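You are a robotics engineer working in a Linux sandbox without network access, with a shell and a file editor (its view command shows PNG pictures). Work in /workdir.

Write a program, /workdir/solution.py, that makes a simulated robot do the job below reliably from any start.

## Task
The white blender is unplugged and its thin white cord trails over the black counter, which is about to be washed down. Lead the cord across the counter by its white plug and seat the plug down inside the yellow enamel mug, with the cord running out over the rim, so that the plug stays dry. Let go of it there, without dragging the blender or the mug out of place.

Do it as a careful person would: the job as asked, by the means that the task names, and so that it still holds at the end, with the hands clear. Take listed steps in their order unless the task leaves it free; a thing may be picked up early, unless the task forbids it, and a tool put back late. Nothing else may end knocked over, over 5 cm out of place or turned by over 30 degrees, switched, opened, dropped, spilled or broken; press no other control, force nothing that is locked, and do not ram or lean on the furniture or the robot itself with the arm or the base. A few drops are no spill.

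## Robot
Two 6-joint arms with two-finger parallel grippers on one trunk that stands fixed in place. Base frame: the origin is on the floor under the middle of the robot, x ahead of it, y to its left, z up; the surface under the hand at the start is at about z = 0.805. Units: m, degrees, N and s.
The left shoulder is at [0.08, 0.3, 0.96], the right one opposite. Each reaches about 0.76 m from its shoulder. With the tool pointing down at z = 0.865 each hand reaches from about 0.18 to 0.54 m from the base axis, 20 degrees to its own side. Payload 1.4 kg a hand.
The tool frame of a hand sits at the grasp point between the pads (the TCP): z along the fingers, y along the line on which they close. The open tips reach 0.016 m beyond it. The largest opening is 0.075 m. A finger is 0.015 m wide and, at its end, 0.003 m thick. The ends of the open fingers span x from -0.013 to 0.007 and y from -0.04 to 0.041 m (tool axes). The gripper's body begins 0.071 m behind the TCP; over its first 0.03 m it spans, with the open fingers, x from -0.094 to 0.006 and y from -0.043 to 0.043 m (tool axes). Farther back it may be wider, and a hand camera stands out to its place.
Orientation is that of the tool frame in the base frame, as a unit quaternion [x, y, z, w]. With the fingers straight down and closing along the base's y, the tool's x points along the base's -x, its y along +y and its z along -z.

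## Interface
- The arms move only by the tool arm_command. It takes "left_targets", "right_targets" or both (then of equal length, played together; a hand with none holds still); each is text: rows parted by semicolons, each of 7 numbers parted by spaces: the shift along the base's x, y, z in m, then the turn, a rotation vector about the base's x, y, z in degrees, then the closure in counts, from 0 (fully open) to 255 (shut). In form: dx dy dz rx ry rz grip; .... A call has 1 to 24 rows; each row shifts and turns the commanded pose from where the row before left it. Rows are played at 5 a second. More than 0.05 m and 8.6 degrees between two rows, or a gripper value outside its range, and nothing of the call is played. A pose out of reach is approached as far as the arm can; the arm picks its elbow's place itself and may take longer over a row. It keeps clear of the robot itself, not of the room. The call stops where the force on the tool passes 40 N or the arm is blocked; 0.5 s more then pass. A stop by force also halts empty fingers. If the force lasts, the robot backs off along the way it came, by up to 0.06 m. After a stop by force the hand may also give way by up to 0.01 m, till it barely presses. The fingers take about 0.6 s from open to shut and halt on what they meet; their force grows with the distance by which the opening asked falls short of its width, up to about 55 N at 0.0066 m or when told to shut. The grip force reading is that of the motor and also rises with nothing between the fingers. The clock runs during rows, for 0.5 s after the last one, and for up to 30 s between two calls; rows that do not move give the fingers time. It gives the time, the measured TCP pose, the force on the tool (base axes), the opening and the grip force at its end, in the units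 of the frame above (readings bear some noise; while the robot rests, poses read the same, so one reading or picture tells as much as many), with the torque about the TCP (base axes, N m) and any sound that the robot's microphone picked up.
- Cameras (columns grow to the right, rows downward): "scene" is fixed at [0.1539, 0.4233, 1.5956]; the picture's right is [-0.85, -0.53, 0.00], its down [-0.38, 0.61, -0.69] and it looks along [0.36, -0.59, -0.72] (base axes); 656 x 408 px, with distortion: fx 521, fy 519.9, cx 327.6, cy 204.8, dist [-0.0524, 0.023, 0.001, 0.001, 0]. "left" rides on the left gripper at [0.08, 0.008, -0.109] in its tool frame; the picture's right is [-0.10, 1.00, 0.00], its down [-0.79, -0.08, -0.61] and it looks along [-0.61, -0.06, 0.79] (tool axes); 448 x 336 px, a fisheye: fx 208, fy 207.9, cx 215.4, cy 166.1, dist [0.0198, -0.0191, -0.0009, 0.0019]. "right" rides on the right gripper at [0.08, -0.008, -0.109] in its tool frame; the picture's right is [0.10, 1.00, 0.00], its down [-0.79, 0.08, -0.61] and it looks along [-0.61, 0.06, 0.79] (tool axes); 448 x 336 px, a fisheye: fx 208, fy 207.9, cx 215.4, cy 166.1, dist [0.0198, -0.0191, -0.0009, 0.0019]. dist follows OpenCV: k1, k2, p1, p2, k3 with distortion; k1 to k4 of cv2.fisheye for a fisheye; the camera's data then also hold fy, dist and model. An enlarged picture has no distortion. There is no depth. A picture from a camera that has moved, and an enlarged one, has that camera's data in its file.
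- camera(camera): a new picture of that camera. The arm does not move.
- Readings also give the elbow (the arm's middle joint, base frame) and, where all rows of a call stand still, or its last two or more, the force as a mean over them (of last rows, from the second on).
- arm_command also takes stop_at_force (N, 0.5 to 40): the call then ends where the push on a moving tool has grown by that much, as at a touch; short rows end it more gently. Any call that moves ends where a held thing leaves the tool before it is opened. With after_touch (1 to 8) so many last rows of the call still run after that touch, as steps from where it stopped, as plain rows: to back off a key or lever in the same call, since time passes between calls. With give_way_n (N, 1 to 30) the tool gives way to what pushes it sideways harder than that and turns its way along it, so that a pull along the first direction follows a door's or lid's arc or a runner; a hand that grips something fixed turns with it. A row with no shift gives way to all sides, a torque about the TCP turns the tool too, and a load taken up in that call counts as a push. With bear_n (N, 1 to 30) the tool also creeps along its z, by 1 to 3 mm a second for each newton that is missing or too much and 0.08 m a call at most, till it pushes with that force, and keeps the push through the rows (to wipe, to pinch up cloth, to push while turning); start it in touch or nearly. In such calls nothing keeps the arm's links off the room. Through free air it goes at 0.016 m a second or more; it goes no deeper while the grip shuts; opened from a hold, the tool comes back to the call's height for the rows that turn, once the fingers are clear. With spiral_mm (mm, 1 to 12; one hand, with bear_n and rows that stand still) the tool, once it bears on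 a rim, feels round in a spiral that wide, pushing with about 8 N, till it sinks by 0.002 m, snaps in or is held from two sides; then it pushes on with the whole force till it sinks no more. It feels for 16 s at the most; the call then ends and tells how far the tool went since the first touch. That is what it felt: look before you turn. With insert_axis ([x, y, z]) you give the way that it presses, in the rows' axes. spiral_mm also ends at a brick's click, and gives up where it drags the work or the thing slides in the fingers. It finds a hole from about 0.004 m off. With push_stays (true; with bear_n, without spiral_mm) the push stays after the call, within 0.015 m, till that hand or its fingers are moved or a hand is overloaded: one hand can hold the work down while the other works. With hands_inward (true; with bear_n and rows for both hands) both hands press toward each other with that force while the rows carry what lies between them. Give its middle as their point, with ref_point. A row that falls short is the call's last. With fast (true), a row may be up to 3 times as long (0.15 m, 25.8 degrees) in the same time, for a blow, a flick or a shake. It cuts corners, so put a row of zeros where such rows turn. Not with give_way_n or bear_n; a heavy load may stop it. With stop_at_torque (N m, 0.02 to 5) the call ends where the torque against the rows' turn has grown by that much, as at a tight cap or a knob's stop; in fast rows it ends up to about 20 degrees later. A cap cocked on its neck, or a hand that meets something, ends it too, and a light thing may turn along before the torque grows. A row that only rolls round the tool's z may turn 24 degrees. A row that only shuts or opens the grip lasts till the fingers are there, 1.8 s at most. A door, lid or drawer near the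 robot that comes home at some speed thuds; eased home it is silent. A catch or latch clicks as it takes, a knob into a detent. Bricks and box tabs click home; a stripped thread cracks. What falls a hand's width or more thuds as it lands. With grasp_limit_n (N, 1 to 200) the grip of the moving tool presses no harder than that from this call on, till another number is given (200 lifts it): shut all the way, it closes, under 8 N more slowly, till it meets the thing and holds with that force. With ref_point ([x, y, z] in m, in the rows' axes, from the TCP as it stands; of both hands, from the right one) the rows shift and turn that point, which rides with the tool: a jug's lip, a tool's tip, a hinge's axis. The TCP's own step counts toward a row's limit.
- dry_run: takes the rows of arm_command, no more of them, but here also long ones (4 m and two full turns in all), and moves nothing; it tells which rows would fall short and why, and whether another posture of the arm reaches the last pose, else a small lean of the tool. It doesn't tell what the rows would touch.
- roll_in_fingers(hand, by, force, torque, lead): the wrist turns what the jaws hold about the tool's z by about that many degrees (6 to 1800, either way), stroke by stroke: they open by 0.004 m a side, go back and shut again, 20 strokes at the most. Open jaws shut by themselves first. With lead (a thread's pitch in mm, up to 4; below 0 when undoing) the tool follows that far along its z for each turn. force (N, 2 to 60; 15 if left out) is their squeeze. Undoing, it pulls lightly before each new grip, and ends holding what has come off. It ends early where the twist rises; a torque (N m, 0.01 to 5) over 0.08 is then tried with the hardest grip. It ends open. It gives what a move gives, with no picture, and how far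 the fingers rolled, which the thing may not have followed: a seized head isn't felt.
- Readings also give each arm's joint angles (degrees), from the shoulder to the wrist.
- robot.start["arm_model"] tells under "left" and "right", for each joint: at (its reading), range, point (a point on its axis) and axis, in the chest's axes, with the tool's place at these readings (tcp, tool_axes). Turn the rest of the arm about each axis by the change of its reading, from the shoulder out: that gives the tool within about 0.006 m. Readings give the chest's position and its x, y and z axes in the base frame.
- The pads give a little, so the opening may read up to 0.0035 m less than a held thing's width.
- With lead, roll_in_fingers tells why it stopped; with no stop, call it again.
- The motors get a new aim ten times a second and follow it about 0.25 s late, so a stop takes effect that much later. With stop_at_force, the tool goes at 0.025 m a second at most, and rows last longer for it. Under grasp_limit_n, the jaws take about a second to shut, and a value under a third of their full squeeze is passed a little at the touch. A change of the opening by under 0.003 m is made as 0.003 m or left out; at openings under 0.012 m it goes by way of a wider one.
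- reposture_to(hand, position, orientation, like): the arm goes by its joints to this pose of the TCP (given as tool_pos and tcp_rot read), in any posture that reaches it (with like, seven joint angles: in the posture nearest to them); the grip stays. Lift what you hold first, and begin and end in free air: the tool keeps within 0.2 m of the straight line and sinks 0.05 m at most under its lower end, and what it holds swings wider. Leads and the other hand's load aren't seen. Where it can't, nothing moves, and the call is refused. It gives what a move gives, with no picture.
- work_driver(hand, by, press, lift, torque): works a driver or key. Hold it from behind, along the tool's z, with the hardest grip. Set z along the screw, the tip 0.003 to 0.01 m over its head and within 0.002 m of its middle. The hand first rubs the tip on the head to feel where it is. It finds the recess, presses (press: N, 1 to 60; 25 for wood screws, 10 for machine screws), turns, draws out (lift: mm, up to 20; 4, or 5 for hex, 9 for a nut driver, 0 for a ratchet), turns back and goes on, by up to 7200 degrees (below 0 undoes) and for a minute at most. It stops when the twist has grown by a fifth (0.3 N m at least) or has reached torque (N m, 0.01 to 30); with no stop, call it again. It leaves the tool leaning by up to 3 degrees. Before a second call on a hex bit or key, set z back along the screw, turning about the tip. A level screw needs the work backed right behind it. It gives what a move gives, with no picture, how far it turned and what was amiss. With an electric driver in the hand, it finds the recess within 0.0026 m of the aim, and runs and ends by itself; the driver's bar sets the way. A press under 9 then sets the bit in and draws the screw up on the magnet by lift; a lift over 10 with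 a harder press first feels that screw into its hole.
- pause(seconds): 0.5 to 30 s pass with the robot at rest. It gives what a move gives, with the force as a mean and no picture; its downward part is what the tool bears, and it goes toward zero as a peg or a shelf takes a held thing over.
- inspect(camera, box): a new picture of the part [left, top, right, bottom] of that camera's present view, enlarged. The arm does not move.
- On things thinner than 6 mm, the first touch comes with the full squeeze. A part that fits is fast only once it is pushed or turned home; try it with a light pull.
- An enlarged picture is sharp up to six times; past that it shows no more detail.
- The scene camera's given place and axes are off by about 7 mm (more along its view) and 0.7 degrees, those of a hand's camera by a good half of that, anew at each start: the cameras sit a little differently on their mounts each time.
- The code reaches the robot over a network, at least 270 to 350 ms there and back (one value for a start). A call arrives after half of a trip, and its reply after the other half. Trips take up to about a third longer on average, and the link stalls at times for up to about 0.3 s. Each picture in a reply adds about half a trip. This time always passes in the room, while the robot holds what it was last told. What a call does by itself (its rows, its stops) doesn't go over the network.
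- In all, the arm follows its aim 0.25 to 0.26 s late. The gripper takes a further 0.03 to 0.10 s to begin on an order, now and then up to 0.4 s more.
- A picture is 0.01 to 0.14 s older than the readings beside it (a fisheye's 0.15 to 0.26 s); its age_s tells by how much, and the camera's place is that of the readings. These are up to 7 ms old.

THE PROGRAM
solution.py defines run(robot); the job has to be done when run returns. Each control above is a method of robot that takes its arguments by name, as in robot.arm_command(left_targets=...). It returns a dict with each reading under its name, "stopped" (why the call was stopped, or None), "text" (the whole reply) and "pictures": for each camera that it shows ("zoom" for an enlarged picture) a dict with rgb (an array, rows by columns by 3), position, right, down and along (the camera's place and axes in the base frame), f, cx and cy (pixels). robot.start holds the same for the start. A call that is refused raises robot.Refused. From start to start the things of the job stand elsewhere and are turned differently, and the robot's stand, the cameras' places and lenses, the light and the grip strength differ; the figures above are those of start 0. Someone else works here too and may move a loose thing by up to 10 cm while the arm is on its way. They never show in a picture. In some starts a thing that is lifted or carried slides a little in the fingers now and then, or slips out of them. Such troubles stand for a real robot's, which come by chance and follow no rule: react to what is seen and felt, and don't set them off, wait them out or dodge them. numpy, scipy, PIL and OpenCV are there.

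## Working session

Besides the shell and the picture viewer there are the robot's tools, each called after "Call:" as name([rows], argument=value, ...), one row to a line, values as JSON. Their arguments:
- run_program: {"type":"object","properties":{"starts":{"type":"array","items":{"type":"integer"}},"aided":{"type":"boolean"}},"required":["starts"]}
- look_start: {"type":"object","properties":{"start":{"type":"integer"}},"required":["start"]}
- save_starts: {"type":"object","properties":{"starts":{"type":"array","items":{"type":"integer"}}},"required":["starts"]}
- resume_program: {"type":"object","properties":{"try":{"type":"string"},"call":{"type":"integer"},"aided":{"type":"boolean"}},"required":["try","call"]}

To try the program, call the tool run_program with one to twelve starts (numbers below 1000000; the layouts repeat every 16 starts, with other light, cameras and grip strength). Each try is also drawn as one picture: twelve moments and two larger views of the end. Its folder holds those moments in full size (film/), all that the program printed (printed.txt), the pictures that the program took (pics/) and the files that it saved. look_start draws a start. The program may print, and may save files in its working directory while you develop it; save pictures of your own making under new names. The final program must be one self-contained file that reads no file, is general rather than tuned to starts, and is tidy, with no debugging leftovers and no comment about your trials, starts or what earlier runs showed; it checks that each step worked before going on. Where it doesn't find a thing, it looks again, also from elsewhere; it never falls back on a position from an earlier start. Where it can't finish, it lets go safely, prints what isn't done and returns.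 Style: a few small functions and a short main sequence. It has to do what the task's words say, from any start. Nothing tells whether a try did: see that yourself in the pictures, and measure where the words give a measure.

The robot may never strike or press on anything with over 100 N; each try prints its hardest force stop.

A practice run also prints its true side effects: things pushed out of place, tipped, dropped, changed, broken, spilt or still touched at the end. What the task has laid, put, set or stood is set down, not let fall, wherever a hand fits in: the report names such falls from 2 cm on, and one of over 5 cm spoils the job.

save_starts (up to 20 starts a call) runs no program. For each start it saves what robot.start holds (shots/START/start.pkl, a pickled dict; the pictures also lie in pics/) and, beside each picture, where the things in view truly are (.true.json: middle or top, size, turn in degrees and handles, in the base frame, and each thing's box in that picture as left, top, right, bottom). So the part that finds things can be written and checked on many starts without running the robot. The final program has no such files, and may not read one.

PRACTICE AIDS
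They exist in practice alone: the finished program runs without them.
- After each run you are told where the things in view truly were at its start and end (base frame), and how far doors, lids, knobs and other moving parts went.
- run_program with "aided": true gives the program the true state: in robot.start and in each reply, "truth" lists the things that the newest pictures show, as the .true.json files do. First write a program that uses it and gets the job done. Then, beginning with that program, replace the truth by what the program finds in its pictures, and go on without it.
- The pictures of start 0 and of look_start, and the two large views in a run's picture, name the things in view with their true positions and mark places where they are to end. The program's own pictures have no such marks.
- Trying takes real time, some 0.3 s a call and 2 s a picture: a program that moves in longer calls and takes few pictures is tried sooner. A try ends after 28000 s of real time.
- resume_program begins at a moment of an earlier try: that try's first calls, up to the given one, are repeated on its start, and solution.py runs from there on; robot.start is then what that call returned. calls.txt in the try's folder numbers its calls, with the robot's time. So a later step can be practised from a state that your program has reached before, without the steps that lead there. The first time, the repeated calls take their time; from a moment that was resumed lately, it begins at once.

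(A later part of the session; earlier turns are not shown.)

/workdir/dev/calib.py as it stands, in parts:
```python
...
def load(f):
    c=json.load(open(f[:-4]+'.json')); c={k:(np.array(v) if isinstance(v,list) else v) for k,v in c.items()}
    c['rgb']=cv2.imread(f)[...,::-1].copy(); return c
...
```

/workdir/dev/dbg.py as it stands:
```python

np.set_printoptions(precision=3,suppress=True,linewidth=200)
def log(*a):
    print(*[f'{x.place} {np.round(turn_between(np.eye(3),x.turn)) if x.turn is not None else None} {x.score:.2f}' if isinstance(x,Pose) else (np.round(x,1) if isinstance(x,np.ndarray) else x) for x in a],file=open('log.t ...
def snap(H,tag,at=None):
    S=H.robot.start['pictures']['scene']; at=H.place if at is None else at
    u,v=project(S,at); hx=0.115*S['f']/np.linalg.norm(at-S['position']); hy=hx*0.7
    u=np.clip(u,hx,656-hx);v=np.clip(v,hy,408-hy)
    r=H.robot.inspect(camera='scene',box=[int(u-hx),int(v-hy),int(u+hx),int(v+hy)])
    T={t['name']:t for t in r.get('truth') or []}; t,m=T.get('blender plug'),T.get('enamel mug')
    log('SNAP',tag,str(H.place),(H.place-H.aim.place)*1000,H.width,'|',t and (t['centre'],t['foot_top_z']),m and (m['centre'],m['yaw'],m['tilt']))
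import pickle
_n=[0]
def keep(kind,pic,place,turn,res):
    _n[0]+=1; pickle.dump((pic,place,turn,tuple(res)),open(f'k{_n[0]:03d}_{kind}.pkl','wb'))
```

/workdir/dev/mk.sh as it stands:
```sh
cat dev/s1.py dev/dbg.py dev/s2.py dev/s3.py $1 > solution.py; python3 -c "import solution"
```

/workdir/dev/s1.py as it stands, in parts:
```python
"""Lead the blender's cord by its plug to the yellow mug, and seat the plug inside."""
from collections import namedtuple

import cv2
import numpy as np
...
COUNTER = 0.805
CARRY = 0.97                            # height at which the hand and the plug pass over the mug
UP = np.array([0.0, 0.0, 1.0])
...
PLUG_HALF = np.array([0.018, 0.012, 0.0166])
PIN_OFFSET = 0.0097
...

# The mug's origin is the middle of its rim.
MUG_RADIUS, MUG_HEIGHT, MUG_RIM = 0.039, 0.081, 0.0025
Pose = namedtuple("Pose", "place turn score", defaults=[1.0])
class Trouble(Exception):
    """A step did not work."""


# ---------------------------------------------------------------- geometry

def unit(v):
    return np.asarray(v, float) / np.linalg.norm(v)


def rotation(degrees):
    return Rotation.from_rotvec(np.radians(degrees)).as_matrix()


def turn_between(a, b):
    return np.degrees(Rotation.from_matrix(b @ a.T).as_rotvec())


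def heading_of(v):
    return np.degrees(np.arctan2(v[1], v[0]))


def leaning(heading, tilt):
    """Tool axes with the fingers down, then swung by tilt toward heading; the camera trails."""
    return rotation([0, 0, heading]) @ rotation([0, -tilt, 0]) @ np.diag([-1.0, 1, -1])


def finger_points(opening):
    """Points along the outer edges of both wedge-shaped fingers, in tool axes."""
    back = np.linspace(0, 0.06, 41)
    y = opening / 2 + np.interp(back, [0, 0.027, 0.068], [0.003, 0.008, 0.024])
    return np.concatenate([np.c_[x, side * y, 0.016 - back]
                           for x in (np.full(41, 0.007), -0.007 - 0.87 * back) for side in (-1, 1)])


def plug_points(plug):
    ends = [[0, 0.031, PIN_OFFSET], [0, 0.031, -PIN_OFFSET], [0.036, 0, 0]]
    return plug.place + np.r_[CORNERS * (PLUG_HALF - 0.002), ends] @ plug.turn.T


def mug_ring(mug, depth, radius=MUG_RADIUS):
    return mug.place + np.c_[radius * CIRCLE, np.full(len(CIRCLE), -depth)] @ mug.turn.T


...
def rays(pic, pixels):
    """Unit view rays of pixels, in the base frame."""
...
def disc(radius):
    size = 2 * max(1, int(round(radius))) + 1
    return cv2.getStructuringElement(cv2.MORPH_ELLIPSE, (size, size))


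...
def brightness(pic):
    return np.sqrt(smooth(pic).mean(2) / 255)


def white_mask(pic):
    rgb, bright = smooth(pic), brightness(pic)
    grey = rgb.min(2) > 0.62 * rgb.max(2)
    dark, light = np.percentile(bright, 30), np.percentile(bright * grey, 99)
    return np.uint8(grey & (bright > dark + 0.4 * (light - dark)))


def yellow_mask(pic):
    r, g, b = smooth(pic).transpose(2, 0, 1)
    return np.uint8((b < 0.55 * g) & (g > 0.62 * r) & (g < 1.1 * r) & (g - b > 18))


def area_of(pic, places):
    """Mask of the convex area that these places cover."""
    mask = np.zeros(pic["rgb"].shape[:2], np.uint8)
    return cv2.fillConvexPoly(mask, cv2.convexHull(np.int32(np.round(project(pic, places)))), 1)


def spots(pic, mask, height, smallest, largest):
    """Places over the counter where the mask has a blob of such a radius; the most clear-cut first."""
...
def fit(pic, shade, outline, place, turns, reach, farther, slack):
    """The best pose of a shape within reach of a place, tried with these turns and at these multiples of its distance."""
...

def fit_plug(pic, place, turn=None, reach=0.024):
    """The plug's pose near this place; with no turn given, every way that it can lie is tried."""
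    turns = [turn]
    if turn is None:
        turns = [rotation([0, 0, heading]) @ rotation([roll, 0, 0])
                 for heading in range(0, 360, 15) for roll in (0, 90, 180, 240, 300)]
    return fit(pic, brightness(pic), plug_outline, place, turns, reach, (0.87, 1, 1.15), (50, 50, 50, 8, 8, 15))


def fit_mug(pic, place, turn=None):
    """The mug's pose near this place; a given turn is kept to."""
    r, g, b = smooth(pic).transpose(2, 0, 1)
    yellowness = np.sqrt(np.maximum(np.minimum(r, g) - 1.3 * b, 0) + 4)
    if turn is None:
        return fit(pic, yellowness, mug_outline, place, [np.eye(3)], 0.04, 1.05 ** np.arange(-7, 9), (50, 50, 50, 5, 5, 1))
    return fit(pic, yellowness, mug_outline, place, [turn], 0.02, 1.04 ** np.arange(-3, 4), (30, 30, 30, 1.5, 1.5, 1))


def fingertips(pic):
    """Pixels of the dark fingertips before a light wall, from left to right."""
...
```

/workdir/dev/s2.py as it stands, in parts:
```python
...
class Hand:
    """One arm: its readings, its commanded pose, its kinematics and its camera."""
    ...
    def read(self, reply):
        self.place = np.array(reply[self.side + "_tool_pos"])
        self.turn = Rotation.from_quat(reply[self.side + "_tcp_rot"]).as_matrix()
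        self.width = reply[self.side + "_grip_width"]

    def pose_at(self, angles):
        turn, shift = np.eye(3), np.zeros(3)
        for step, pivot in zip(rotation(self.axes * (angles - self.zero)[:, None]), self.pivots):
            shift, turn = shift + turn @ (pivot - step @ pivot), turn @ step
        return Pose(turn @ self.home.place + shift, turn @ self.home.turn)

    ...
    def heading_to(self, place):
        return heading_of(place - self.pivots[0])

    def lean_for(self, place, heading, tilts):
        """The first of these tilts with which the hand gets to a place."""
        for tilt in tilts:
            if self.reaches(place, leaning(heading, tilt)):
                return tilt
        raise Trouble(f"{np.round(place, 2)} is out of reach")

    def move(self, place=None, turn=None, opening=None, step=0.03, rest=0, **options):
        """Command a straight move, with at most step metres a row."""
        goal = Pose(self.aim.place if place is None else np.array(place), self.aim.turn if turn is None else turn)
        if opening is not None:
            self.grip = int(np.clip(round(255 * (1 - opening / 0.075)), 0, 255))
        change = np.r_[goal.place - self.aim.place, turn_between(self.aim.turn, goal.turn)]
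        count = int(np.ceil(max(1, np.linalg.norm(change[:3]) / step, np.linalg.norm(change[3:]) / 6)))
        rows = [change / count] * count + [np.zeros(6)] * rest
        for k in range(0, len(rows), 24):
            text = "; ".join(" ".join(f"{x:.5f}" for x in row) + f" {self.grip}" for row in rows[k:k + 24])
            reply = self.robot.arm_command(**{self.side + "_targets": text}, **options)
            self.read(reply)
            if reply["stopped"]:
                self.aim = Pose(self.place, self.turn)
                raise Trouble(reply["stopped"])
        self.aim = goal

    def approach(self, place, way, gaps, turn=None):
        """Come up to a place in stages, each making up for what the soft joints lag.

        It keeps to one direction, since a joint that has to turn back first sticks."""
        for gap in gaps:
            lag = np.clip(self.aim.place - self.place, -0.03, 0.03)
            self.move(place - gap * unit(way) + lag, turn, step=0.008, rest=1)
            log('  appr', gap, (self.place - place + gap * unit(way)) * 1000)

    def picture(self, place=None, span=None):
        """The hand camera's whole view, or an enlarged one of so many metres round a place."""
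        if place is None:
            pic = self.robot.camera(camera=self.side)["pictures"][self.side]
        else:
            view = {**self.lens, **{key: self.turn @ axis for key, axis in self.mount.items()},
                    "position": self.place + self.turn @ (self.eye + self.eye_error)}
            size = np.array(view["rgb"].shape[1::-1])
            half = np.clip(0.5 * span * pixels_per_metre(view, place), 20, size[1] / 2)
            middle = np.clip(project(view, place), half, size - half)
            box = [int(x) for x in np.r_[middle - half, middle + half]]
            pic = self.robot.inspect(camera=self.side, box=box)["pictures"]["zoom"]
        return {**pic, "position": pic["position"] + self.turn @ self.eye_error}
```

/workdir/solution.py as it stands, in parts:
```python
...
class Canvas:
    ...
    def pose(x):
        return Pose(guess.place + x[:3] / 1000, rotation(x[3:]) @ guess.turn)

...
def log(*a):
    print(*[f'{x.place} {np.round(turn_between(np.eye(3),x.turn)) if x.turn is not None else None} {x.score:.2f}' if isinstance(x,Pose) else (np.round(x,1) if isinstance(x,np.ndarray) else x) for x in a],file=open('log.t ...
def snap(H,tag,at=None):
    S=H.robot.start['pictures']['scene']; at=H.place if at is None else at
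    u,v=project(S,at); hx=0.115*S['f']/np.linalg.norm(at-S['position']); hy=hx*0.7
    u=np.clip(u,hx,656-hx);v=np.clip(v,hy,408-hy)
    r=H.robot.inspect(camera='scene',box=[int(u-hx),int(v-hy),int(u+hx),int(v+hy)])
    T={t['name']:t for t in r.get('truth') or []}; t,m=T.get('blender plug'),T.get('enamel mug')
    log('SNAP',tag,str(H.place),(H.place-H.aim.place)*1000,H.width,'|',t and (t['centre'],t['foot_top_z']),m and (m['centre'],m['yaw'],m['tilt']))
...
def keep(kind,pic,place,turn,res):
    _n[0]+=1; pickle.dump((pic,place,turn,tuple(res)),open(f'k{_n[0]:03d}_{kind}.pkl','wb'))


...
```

View /workdir/viz/a.png

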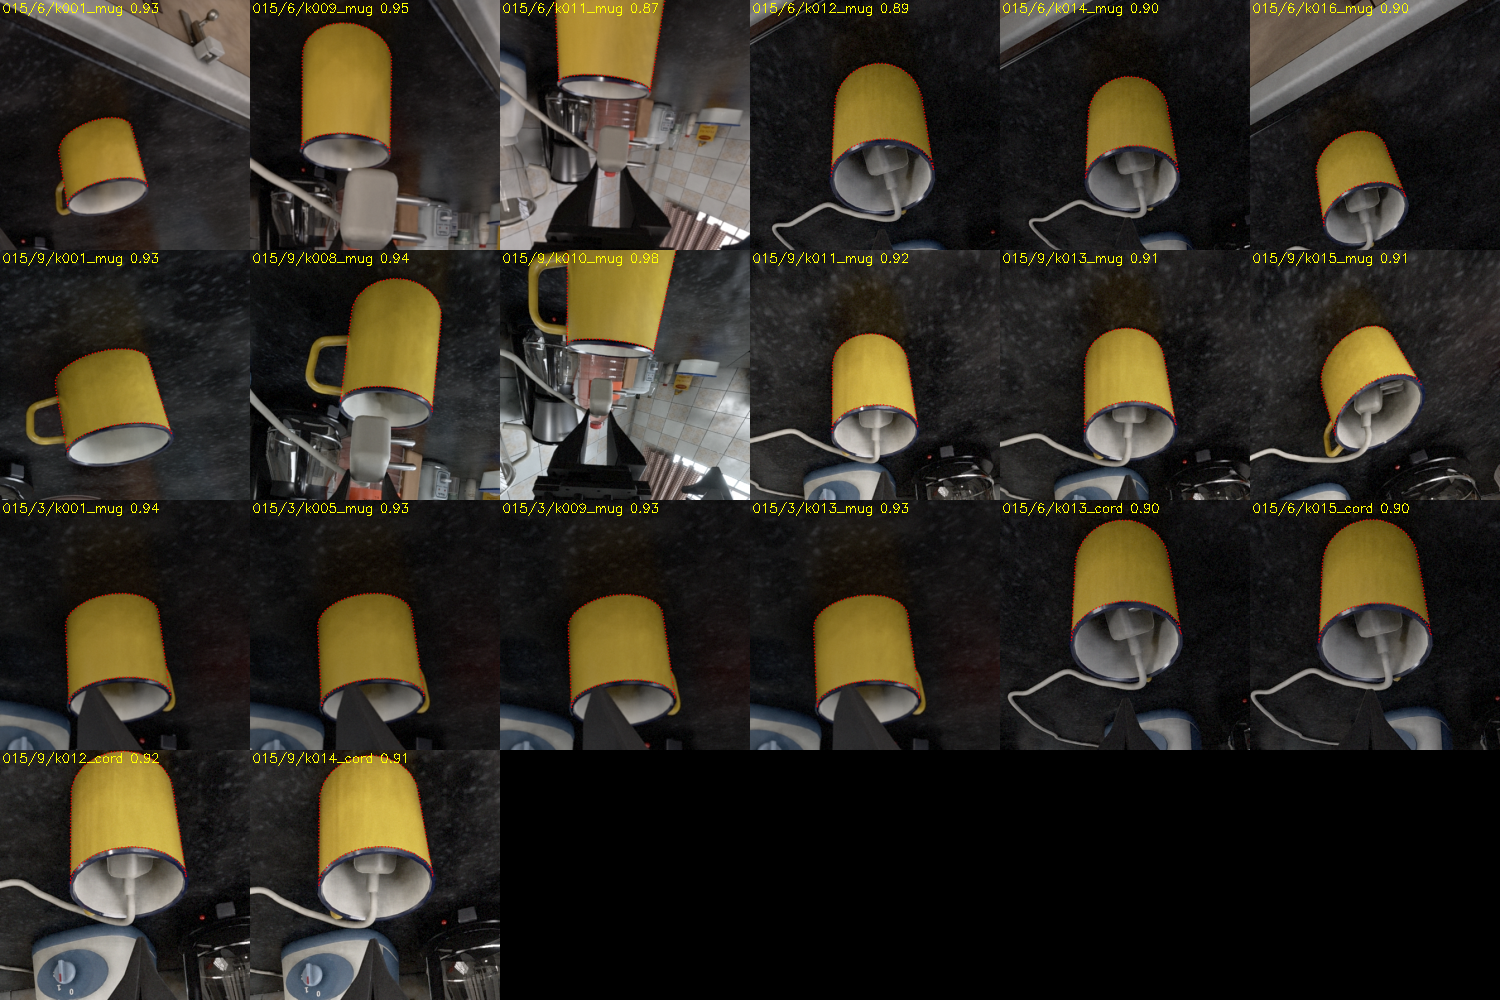

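```bash
cd /workdir && ls shots | head -40 | tr '\n' ' '; python3 - <<'E'
import json,glob,numpy as np
for s in range(16):
    T={}
    for f in glob.glob(f'shots/{s}/**/*.true.json',recursive=True):
        d=json.load(open(f))
        for t in (d if isinstance(d,list) else d.get('things',d.get('truth',[]))): T[t['name']]=t
    p,m=T.get('blender plug'),T.get('enamel mug')
    if not(p and m): print(s,list(T)); continue
    a=np.radians(m['yaw']); b=np.array(m['centre'][:2])-0.0175*np.array([np.cos(a),np.sin(a)])
    P=np.array(p['centre'][:2]); R,L=np.array([.08,-.3]),np.array([.08,.3])
    print(s,P,p['yaw'],b.round(3),m['yaw'],'plug R/L',np.linalg.norm(P-R).round(2),np.linalg.norm(P-L).round(2),'mug R/L',np.linalg.norm(b-R).round(2),np.linalg.norm(b-L).round(2))
print(list(T))
E
```

```text
0 1 10 11 12 13 14 15 2 3 4 5 6 7 8 9 0 [ 0.55  -0.153] 95.0 [0.548 0.056] 51.0 plug R/L 0.49 0.65 mug R/L 0.59 0.53
1 [ 0.6   -0.103] 95.0 [0.534 0.188] 24.0 plug R/L 0.56 0.66 mug R/L 0.67 0.47
2 [ 0.6   -0.153] 95.0 [0.5   0.068] 158.0 plug R/L 0.54 0.69 mug R/L 0.56 0.48
3 [ 0.65  -0.053] 106.0 [0.635 0.097] 82.0 plug R/L 0.62 0.67 mug R/L 0.68 0.59
4 [ 0.55  -0.103] 95.0 [0.451 0.164] -41.0 plug R/L 0.51 0.62 mug R/L 0.59 0.39
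5 [ 0.6   -0.103] 95.0 [0.502 0.119] 72.0 plug R/L 0.56 0.66 mug R/L 0.59 0.46
6 [ 0.65  -0.053] 95.0 [0.552 0.176] 3.0 plug R/L 0.62 0.67 mug R/L 0.67 0.49
7 [ 0.6   -0.053] 95.0 [0.485 0.156] 153.0 plug R/L 0.58 0.63 mug R/L 0.61 0.43
8 [ 0.55  -0.102] -78.0 [0.625 0.012] -134.0 plug R/L 0.51 0.62 mug R/L 0.63 0.62
9 [ 0.55  -0.053] 95.0 [0.52  0.223] -43.0 plug R/L 0.53 0.59 mug R/L 0.68 0.45
10 [ 0.6   -0.103] 81.0 [0.608 0.047] 42.0 plug R/L 0.56 0.66 mug R/L 0.63 0.59
11 [ 0.6   -0.153] 95.0 [0.586 0.082] -102.0 plug R/L 0.54 0.69 mug R/L 0.63 0.55
12 [ 0.55  -0.053] 95.0 [0.477 0.236] -158.0 plug R/L 0.53 0.59 mug R/L 0.67 0.4
13 [ 0.65  -0.153] 81.0 [ 0.666 -0.033] -26.0 plug R/L 0.59 0.73 mug R/L 0.64 0.67
14 [ 0.6   -0.103] 95.0 [0.51  0.128] 8.0 plug R/L 0.56 0.66 mug R/L 0.61 0.46
15 [ 0.6   -0.053] 95.0 [0.499 0.071] -129.0 plug R/L 0.58 0.63 mug R/L 0.56 0.48
['blender plug', 'enamel mug', 'slice of bread', 'corner cupboard door bolt', 'corner cupboard latch', 'aluminium beaker', 'coffee maker switch', 'sandwich press switch', 'blender dial', 'sandwich press plate', 'coffee carafe', 'sandwich press']
```

View /workdir/runs/015_start6/film.png

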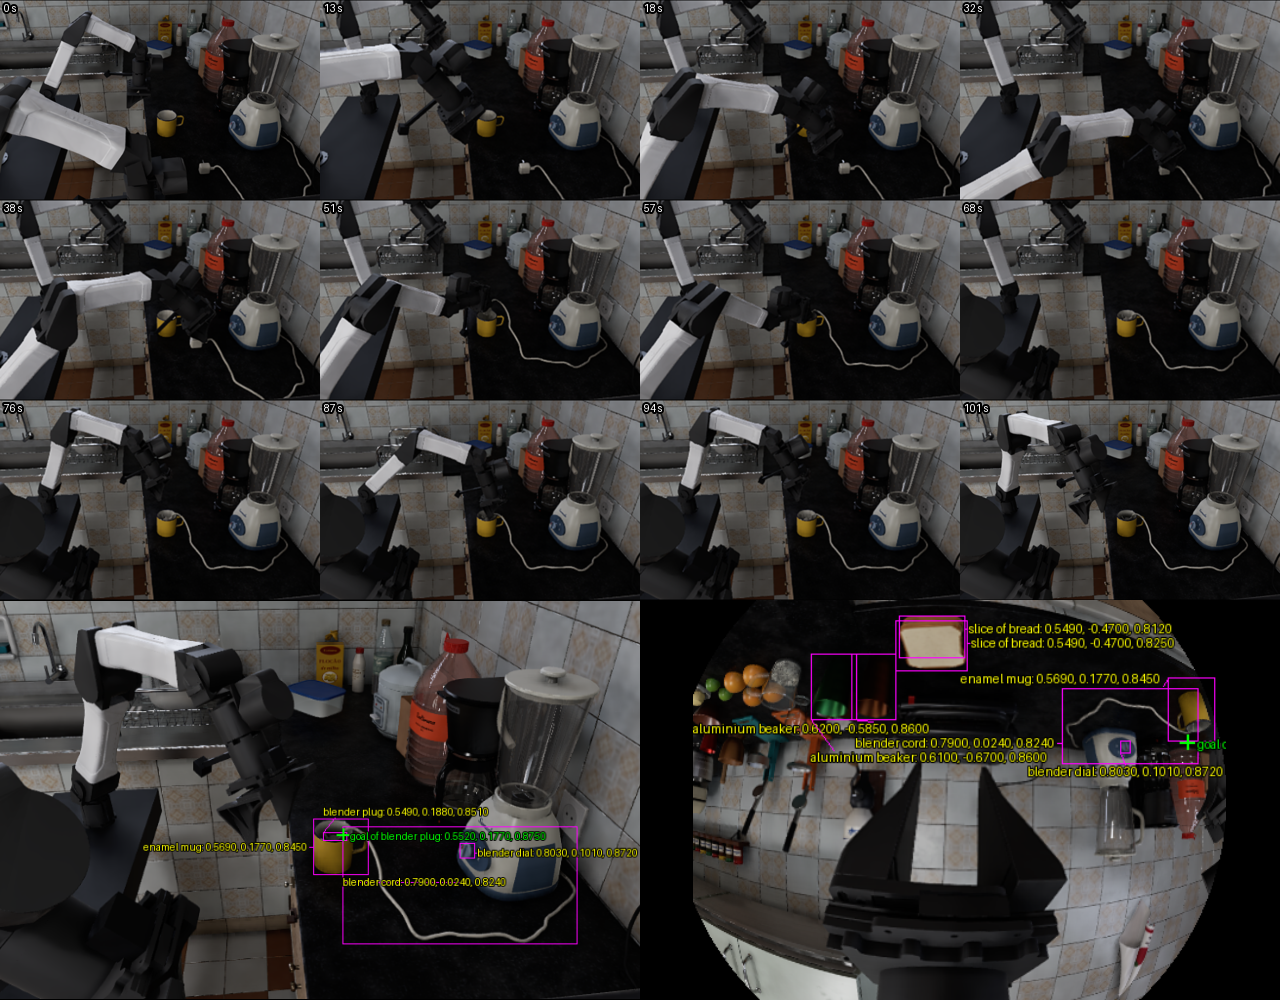

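```bash
cd /workdir && python3 - <<'E'
from PIL import Image
import glob
ims=[]
for r in ['015_start6','015_start9','012_start8','012_start13']:
    im=Image.open(f'runs/{r}/film.png'); ims.append(im.crop((120,760,640,900)).resize((1040,280),Image.LANCZOS))
W=Image.new('RGB',(1040,1120))
for k,i in enumerate(ims): W.paste(i,(0,280*k))
W.save('viz/a.png')
E
ls runs/015_start6/film
```

```text
00_0s.png
01_13s.png
02_18s.png
03_32s.png
04_38s.png
05_51s.png
06_57s.png
07_68s.png
08_76s.png
09_87s.png
10_94s.png
11_101s.png
```

View /workdir/viz/a.png

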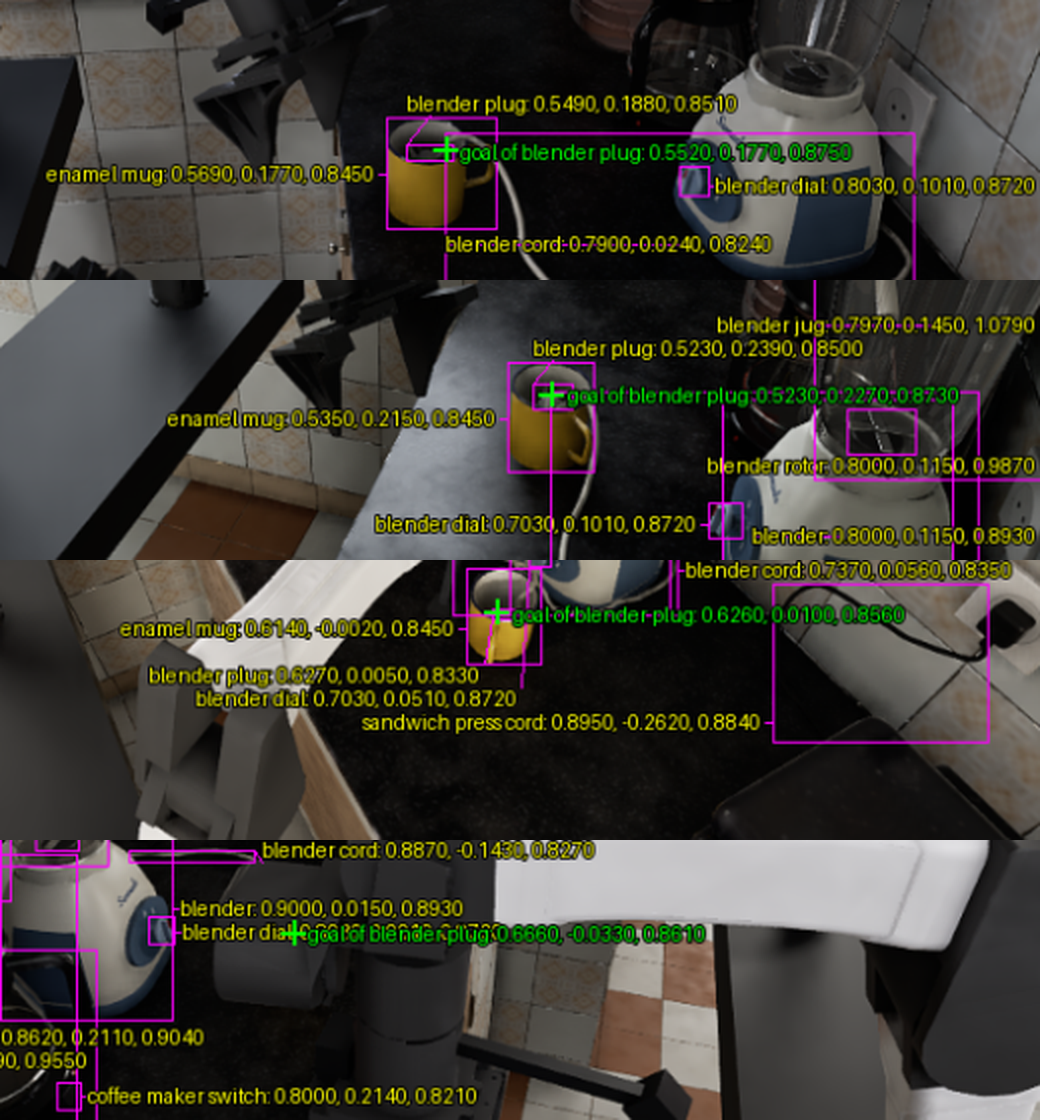

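```bash
cd /workdir && cp dev/s2.py dev/s2_old.py && cp dev/s3.py dev/s3_old.py && python3 - <<'E'
s=open('dev/s1.py').read()
s=s.replace('''from collections import namedtuple
''','''from collections import namedtuple
from contextlib import suppress
''')
s=s.replace('''    """A step did not work."""
''','''    """A step did not work."""


class OutOfReach(Trouble):
    """A step did not work with this hand, but may with the other."""
''')
s=s.replace('''def leaning(heading, tilt):''','''def toward(heading):
    return rotation([0, 0, heading])[:, 0]


def at_height(place, z):
    return np.r_[place[:2], z]


def leaning(heading, tilt):''')
a=s.index('def fit_plug'); b=s.index('def fit_mug')
s=s[:a]+'''def fit_plug(pic, place, turns, reach):
    return fit(pic, brightness(pic), plug_outline, place, turns, reach, (0.87, 1, 1.15), (50, 50, 50, 8, 8, 15))


'''+s[b:]
s=s.replace('''# The mug's origin''','''FINGER_CORNER = np.array([0.007, 0, 0.016])                       # end of the fingers' straight edge, in tool axes

# The mug's origin''')
open('dev/s1.py','w').write(s)

s=open('dev/s2.py').read()
s=s.replace('''        raise Trouble(f"{np.round(place, 2)} is out of reach")''','''        raise OutOfReach(f"{np.round(place, 2)} is out of the {self.side} hand's reach")''')
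s=s.replace('''            if reply["stopped"]:
                self.aim = Pose(self.place, self.turn)
                raise Trouble(reply["stopped"])
        self.aim = goal
''','''            if reply["stopped"] or "out of reach" in reply["text"]:
                self.aim = Pose(self.place, self.turn)
                raise Trouble(reply["stopped"] or "the move fell short")
        self.aim = goal

    def travel(self, place, heading, tilt, **options):
        """Move through free air, with more than this tilt if the reach asks for it."""
        self.move(place, leaning(heading, self.lean_for(place, heading, np.r_[tilt, np.arange(tilt + 3, 88, 3)])), **options)

    def rise(self, step=0.02):
        place, turn, _ = self.aim
        if place[2] < CARRY - 0.01:
            self.travel(at_height(place, CARRY), heading_of(turn[:, 2] - turn[:, 0]), tilt_of(turn), step=step)
''')
a=s.index('        for gap in gaps:'); b=s.index('    def picture')
s=s[:a]+'''        lag = None
        for gap in gaps:
            now = np.clip(self.aim.place - self.place, -0.03, 0.03)
            lag = now if lag is None else 0.7 * now + 0.3 * lag
            self.move(place - gap * unit(way) + lag, turn, step=0.008, rest=1)
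            log('  appr', gap, (self.place - place + gap * unit(way)) * 1000)

'''+s[b:]
open('dev/s2.py','w').write(s)
s=open('dev/s1.py').read()
s=s.replace('''def toward(heading):''','''def tilt_of(turn):
    return np.degrees(np.arccos(np.clip(-turn[2, 2], -1, 1)))


def toward(heading):''')
open('dev/s1.py','w').write(s)
E
cat > dev/s3.py <<'E'
# ---------------------------------------------------------------- finding things

def calibrate(hand):
    """Find where the camera truly sits on the hand, from the fingertips seen before the wall."""
    for y, tilt in ((0.28, 78), (0.33, 88), (0.22, 70)):
        hand.move([0.45, np.copysign(y, hand.pivots[0, 1]), 1.15], leaning(0, tilt), opening=0.075, step=0.045)
        pic = hand.picture(hand.place + hand.turn @ [0.003, 0, 0.005], 0.115)
        pixels = fingertips(pic)
        if len(pixels) == 2:
            tips = [[0.0065, side * (hand.width / 2 + 0.0017), 0.016] for side in (-1, 1)]
            across = [np.eye(3) - np.outer(ray, ray) for ray in rays(pic, pixels) @ hand.turn]
            error = np.linalg.solve(sum(across), sum(a @ tip for a, tip in zip(across, tips))) - hand.eye
            log('cal', hand.side, error * 1000)
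            if np.linalg.norm(error) < 0.022:
                hand.eye_error = error
                return


def see_mug(hand, place, turn=None):
    """The mug's pose, if it stands near this place."""
    pic = hand.picture(place - 0.035 * UP, 0.18)
    mug = fit_mug(pic, place, turn)
    log('mug', mug); keep('mug', pic, place, turn, mug)
    if mug.score > 0.55 and abs(mug.place[2] - COUNTER - MUG_HEIGHT) < 0.045 and mug.turn[2, 2] > 0.97:
        return mug


def mug_in_view(hand):
    pic = hand.picture()
    for place in spots(pic, cv2.morphologyEx(yellow_mask(pic), cv2.MORPH_CLOSE, disc(3)), COUNTER + 0.04, 0.016, 0.06):
        mug = see_mug(hand, place + 0.035 * UP)
        if mug:
            return mug


def see_plug(hand, place, turns, reach):
    """The plug's pose, if it is within reach of this place and turned about as one of these turns."""
    pic = hand.picture(place, 0.11)
    plug = fit_plug(pic, place, turns, reach)
    log('plug', plug); keep('held' if hand.grip == 255 else 'plug', pic, place, (turns, reach), plug)
    if plug.score > 0.65 and abs(plug.place[2] - place[2]) < 0.04:
        return plug


def plug_in_view(hand, mug):
    """The plug's pose, if it is seen lying on the counter."""
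    pic = hand.picture()
    beside_mug = white_mask(pic) & ~area_of(pic, np.r_[mug_ring(mug, 0), mug_ring(mug, MUG_HEIGHT)])
    lying = [rotation([0, 0, heading]) @ rotation([roll, 0, 0])
             for heading in range(0, 360, 15) for roll in (0, 90, 180, 240, 300)]
    for place in spots(pic, beside_mug, COUNTER + PLUG_HALF[2], 0.009, 0.024):
        plug = see_plug(hand, place, lying, 0.006)
        if plug and abs(plug.turn[2, 0]) < 0.6:
            return plug


def survey(hand, views=4):
    """Look over the counter from one side after another; returns the mug, and the plug if it lies there."""
    side, mug, plug = np.sign(hand.pivots[0, 1]), None, None
    for x, y, heading, tilt in ((0.44, 0.12, 20, 30), (0.42, -0.02, 40, 35), (0.44, 0.25, 0, 35), (0.52, 0.05, 20, 40))[:views]:
        hand.move([x, side * y, 1.03], leaning(-side * heading, tilt), opening=0.075, step=0.045)
        mug = mug or mug_in_view(hand)
        plug = mug and plug_in_view(hand, mug)
        if plug:
            break
    if not mug:
        raise OutOfReach("the mug was not found")
    return mug, plug


def find_again(hand, plug, reach):
    plug = see_plug(hand, plug.place, [plug.turn], reach)
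    if not plug:
        raise Trouble("the plug is not where it was")
    return plug


def in_hand(hand, held):
    """Where the plug now sits between the fingers, in tool axes."""
    if hand.width < 0.015:
        raise Trouble("the plug has slipped out")
    turns = [hand.turn @ rotation([0, swing, 0]) @ held.turn for swing in (-30, -15, 0, 15, 30)]
    plug = see_plug(hand, hand.place + hand.turn @ held.place, turns, 0.012)
    if not plug:
        return held
    new = hand.own(plug)
    log('held', new.place * 1000, 'slid', (new.place - held.place) * 1000, turn_between(held.turn, new.turn), hand.width)
    return new


def cord_runs_in(hand, mug):
    pic = hand.picture(mug.place, 0.15)
    keep('cord', pic, mug.place, mug.turn, mug)
    return True


# ---------------------------------------------------------------- steps

def park(hand):
    """Take the hand up and out to its own side."""
    hand.rise()
    hand.move([0.36, np.copysign(0.42, hand.pivots[0, 1]), 1.1], leaning(0, 40), step=0.045)


def take_over(hand, hands):
    """Make a hand ready for work, with the other one out of its way."""
    park(hands[hands[0] is hand])
    if not hand.eye_error.any():
        calibrate(hand)
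    return hand


def grasp_pose(plug, tilt, turn=None):
    """Tool pose on the cord's half of the block, with the fingers' straight edge passing beside the pins."""
    sides = np.r_[plug.turn.T[1:], -plug.turn.T[1:]]
    up = sides[sides[:, 2].argmax()]
    frame = np.c_[plug.turn[:, 0], np.cross(up, plug.turn[:, 0]), up]
    angle, depth = np.radians(tilt), 0.002
    along = 0.0046 / np.cos(angle) + (PIN_OFFSET + depth) * np.tan(angle)
    turn = frame @ leaning(0, tilt) if turn is None else turn
    return Pose(plug.place + frame @ [along, 0, -depth] - turn @ FINGER_CORNER, turn)


def reach_round(hand, plug):
    """Bring the open fingers round the plug, by sight, and return its pose."""
    heading = heading_of(plug.turn[:, 0])
    ahead = toward(heading)
    tilt = hand.lean_for(at_height(plug.place, COUNTER + 0.035) + 0.01 * ahead, heading, range(0, 55, 2))
    hand.travel(at_height(plug.place, CARRY) - 0.08 * ahead, heading, tilt, opening=0.075)
    for slack in (1, 1.3, 2):
        hand.travel(at_height(plug.place, COUNTER + 0.11) - 0.055 * ahead, heading, tilt)
        plug = find_again(hand, plug, 0.024)
        turn = grasp_pose(plug, tilt).turn
        for gaps in ((0.05, 0.03, 0.017), (0.008, 0)):
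            hand.approach(grasp_pose(plug, tilt, turn).place, ahead - UP, gaps, turn)
            plug = find_again(hand, plug, 0.012)
        miss = hand.own(grasp_pose(plug, tilt, hand.turn)).place
        log('tilt', tilt, 'miss', miss * 1000, 'rot', turn_between(grasp_pose(plug, tilt).turn, hand.turn))
        if (abs(miss) < slack * np.array([0.0022, 0.006, 0.006])).all():
            return plug
        hand.move(hand.aim.place + 0.03 * UP, step=0.01)
    raise Trouble("the fingers did not get round the plug")


def pick_up(hand, plug):
    """Grip the plug that lies between the fingers, lift it, and return its pose in tool axes."""
    hand.move(opening=0, grasp_limit_n=25, rest=2)
    log('shut', hand.width)
    if not 0.019 < hand.width < 0.037:
        raise Trouble("the fingers did not close on the plug's block")
    hand.move(hand.aim.place + 0.03 * UP, step=0.006)
    held = in_hand(hand, hand.own(plug)._replace(place=hand.own(plug).place))
    hand.rise(step=0.012)
    return in_hand(hand, held)


def go_over(hand, mug, tilt):
    """Bring the hand over the mug, following the mug if it has been moved, and return the mug's pose."""
    for _ in range(4):
        heading = hand.heading_to(mug.place)
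        place = at_height(mug.place, CARRY) - 0.05 * toward(heading)
        hand.travel(place, heading, tilt, step=0.02)
        seen = see_mug(hand, mug.place)
        if seen and np.linalg.norm((seen.place - mug.place)[:2]) < 0.035:
            return seen
        if not seen:
            hand.travel(place - 0.08 * toward(heading) + 0.02 * UP, heading, 40, step=0.02)
        mug = seen or mug_in_view(hand)
        if not mug:
            break
    raise Trouble("the mug is not where it was")


def deepest_fit(points):
    """The lowest place, from the middle of the rim, at which points carried by the tool keep off the mug's wall."""
    place = None
    for height in np.arange(0.02, -0.03, -0.002):
        inside = points[points[:, 2] + height < 0.002]
        (x, y), radius = cv2.minEnclosingCircle(np.float32(1000 * inside[:, :2]))
        if place is not None and radius > 33:
            break
        place = np.array([-x / 1000, -y / 1000, height])
    return place


def put_in(hand, held, mug):
    """Lower the plug into the mug nose first, let go and draw back; returns the mug's pose."""
    for _ in range(3):
        mug = go_over(hand, mug, 55)
        heading = hand.heading_to(mug.place)
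        turn = leaning(heading, hand.lean_for(mug.place, heading, range(75, 50, -5)))
        hand.move(mug.place + 0.075 * mug.turn[:, 2], mug.turn @ turn, step=0.015)
        held = in_hand(hand, held)
        seen = see_mug(hand, mug.place, mug.turn)
        if seen and np.linalg.norm(seen.place - mug.place) < 0.022:
            break
    else:
        raise Trouble("the mug is not where it was")
    log('again', (seen.place - mug.place) * 1000)
    spot = deepest_fit(np.r_[finger_points(hand.width + 0.008), plug_points(held)] @ turn.T)
    log('spot', spot * 1000)
    hand.approach(seen.place + seen.turn @ spot, -seen.turn[:, 2], (0.06, 0.053, 0.046, 0.034, 0.022, 0.01, 0))
    snap(hand, 'down')
    hand.move(opening=hand.width + 0.011, rest=3)
    hand.move(hand.aim.place + 0.06 * UP - 0.05 * hand.turn[:, 2], step=0.008)
    snap(hand, 'open', seen.place)
    return seen


def lay_down(hand, place, heading, tilt):
    """Set a plug that is still held back on the counter."""
    if hand.width > 0.015 and hand.place[2] > place[2] + 0.01:
        hand.rise()
        hand.travel(at_height(place, CARRY), heading, tilt, step=0.02)
        turn = leaning(heading, hand.lean_for(place, heading, np.arange(tilt, 58, 2)))
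        hand.approach(place + 0.003 * UP, -UP, (0.05, 0.025, 0.01, 0), turn)


def lead_in(hand, plug, mug):
    """Take the plug from the counter into the mug; if that fails, lay it down where it can be taken again."""
    plug = reach_round(hand, plug)
    rest, tilt = hand.place, tilt_of(hand.turn)
    try:
        return put_in(hand, pick_up(hand, plug), mug)
    except Trouble as trouble:
        if isinstance(trouble, OutOfReach):
            rest = rest * [1, 0, 1] - [0.04, 0, 0]
        lay_down(hand, rest, heading_of(plug.turn[:, 0]), tilt)
        raise


def seat(hand, mug):
    """Ease the plug down past the rim with the shut fingertips."""
    hand.move(opening=0)
    mug = go_over(hand, mug, 35)
    if not cord_runs_in(hand, mug):
        raise OutOfReach("the plug is neither in the mug nor in sight")
    heading = hand.heading_to(mug.place)
    turn = mug.turn @ leaning(heading, hand.lean_for(mug.place + 0.03 * UP, heading, range(20, 70, 3)))
    log('push tilt', tilt_of(turn))
    bottom = mug.place - 0.027 * mug.turn[:, 2] - turn @ FINGER_CORNER
    hand.move(bottom + 0.07 * UP, turn, step=0.015)
    hand.approach(bottom, -mug.turn[:, 2], (0.05, 0.04, 0.03, 0.02, 0.01, 0))
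    snap(hand, 'push')
    hand.move(hand.aim.place + 0.06 * UP, step=0.005)
    mug = go_over(hand, mug, 35)
    snap(hand, 'end', mug.place)
    if not cord_runs_in(hand, mug) or survey(hand, views=2)[1]:
        raise Trouble("the plug has not stayed in the mug")


def let_go(hand):
    with suppress(Trouble):
        hand.move(opening=hand.width + 0.012, rest=3)
        hand.rise(step=0.01)


def run(robot):
    hands = [Hand(robot, "right"), Hand(robot, "left")]
    for _ in range(7):
        hand = hands[0]
        try:
            mug, plug = survey(take_over(hand, hands))
            if plug:
                mug = lead_in(hand, plug, mug)
            hand = min(hands, key=lambda h: np.linalg.norm(mug.place - h.pivots[0]))
            seat(take_over(hand, hands), mug)
            park(hand)
            print("The plug is in the mug.")
            return
        except (Trouble, robot.Refused) as trouble:
            print("Trying again:", trouble)
            log("TROUBLE", trouble); snap(hand, 'trouble')
            let_go(hand)
            if isinstance(trouble, OutOfReach):
                hands.reverse()
    print("Not done: the plug is not seated in the mug.")

E
python3 - <<'E'
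s=open('/workdir/dev/s3.py').read()
s=s.replace('''    hand.move(hand.aim.place + 0.03 * UP, step=0.006)
    held = in_hand(hand, hand.own(plug)._replace(place=hand.own(plug).place))
''','''    held = hand.own(plug)
    hand.move(hand.aim.place + 0.03 * UP, step=0.006)
    held = in_hand(hand, held)
''')
open('/workdir/dev/s3.py','w').write(s)
s=open('/workdir/dev/s2.py').read()
s=s.replace('''    def pose_at(self''','''    def own(self, pose):
        """A pose of the base frame, in tool axes."""
        return Pose((pose.place - self.place) @ self.turn, self.turn.T @ pose.turn)

    def pose_at(self''')
open('/workdir/dev/s2.py','w').write(s)
E
sh dev/mk.sh && wc -l solution.py
```

```text
698 solution.py
```

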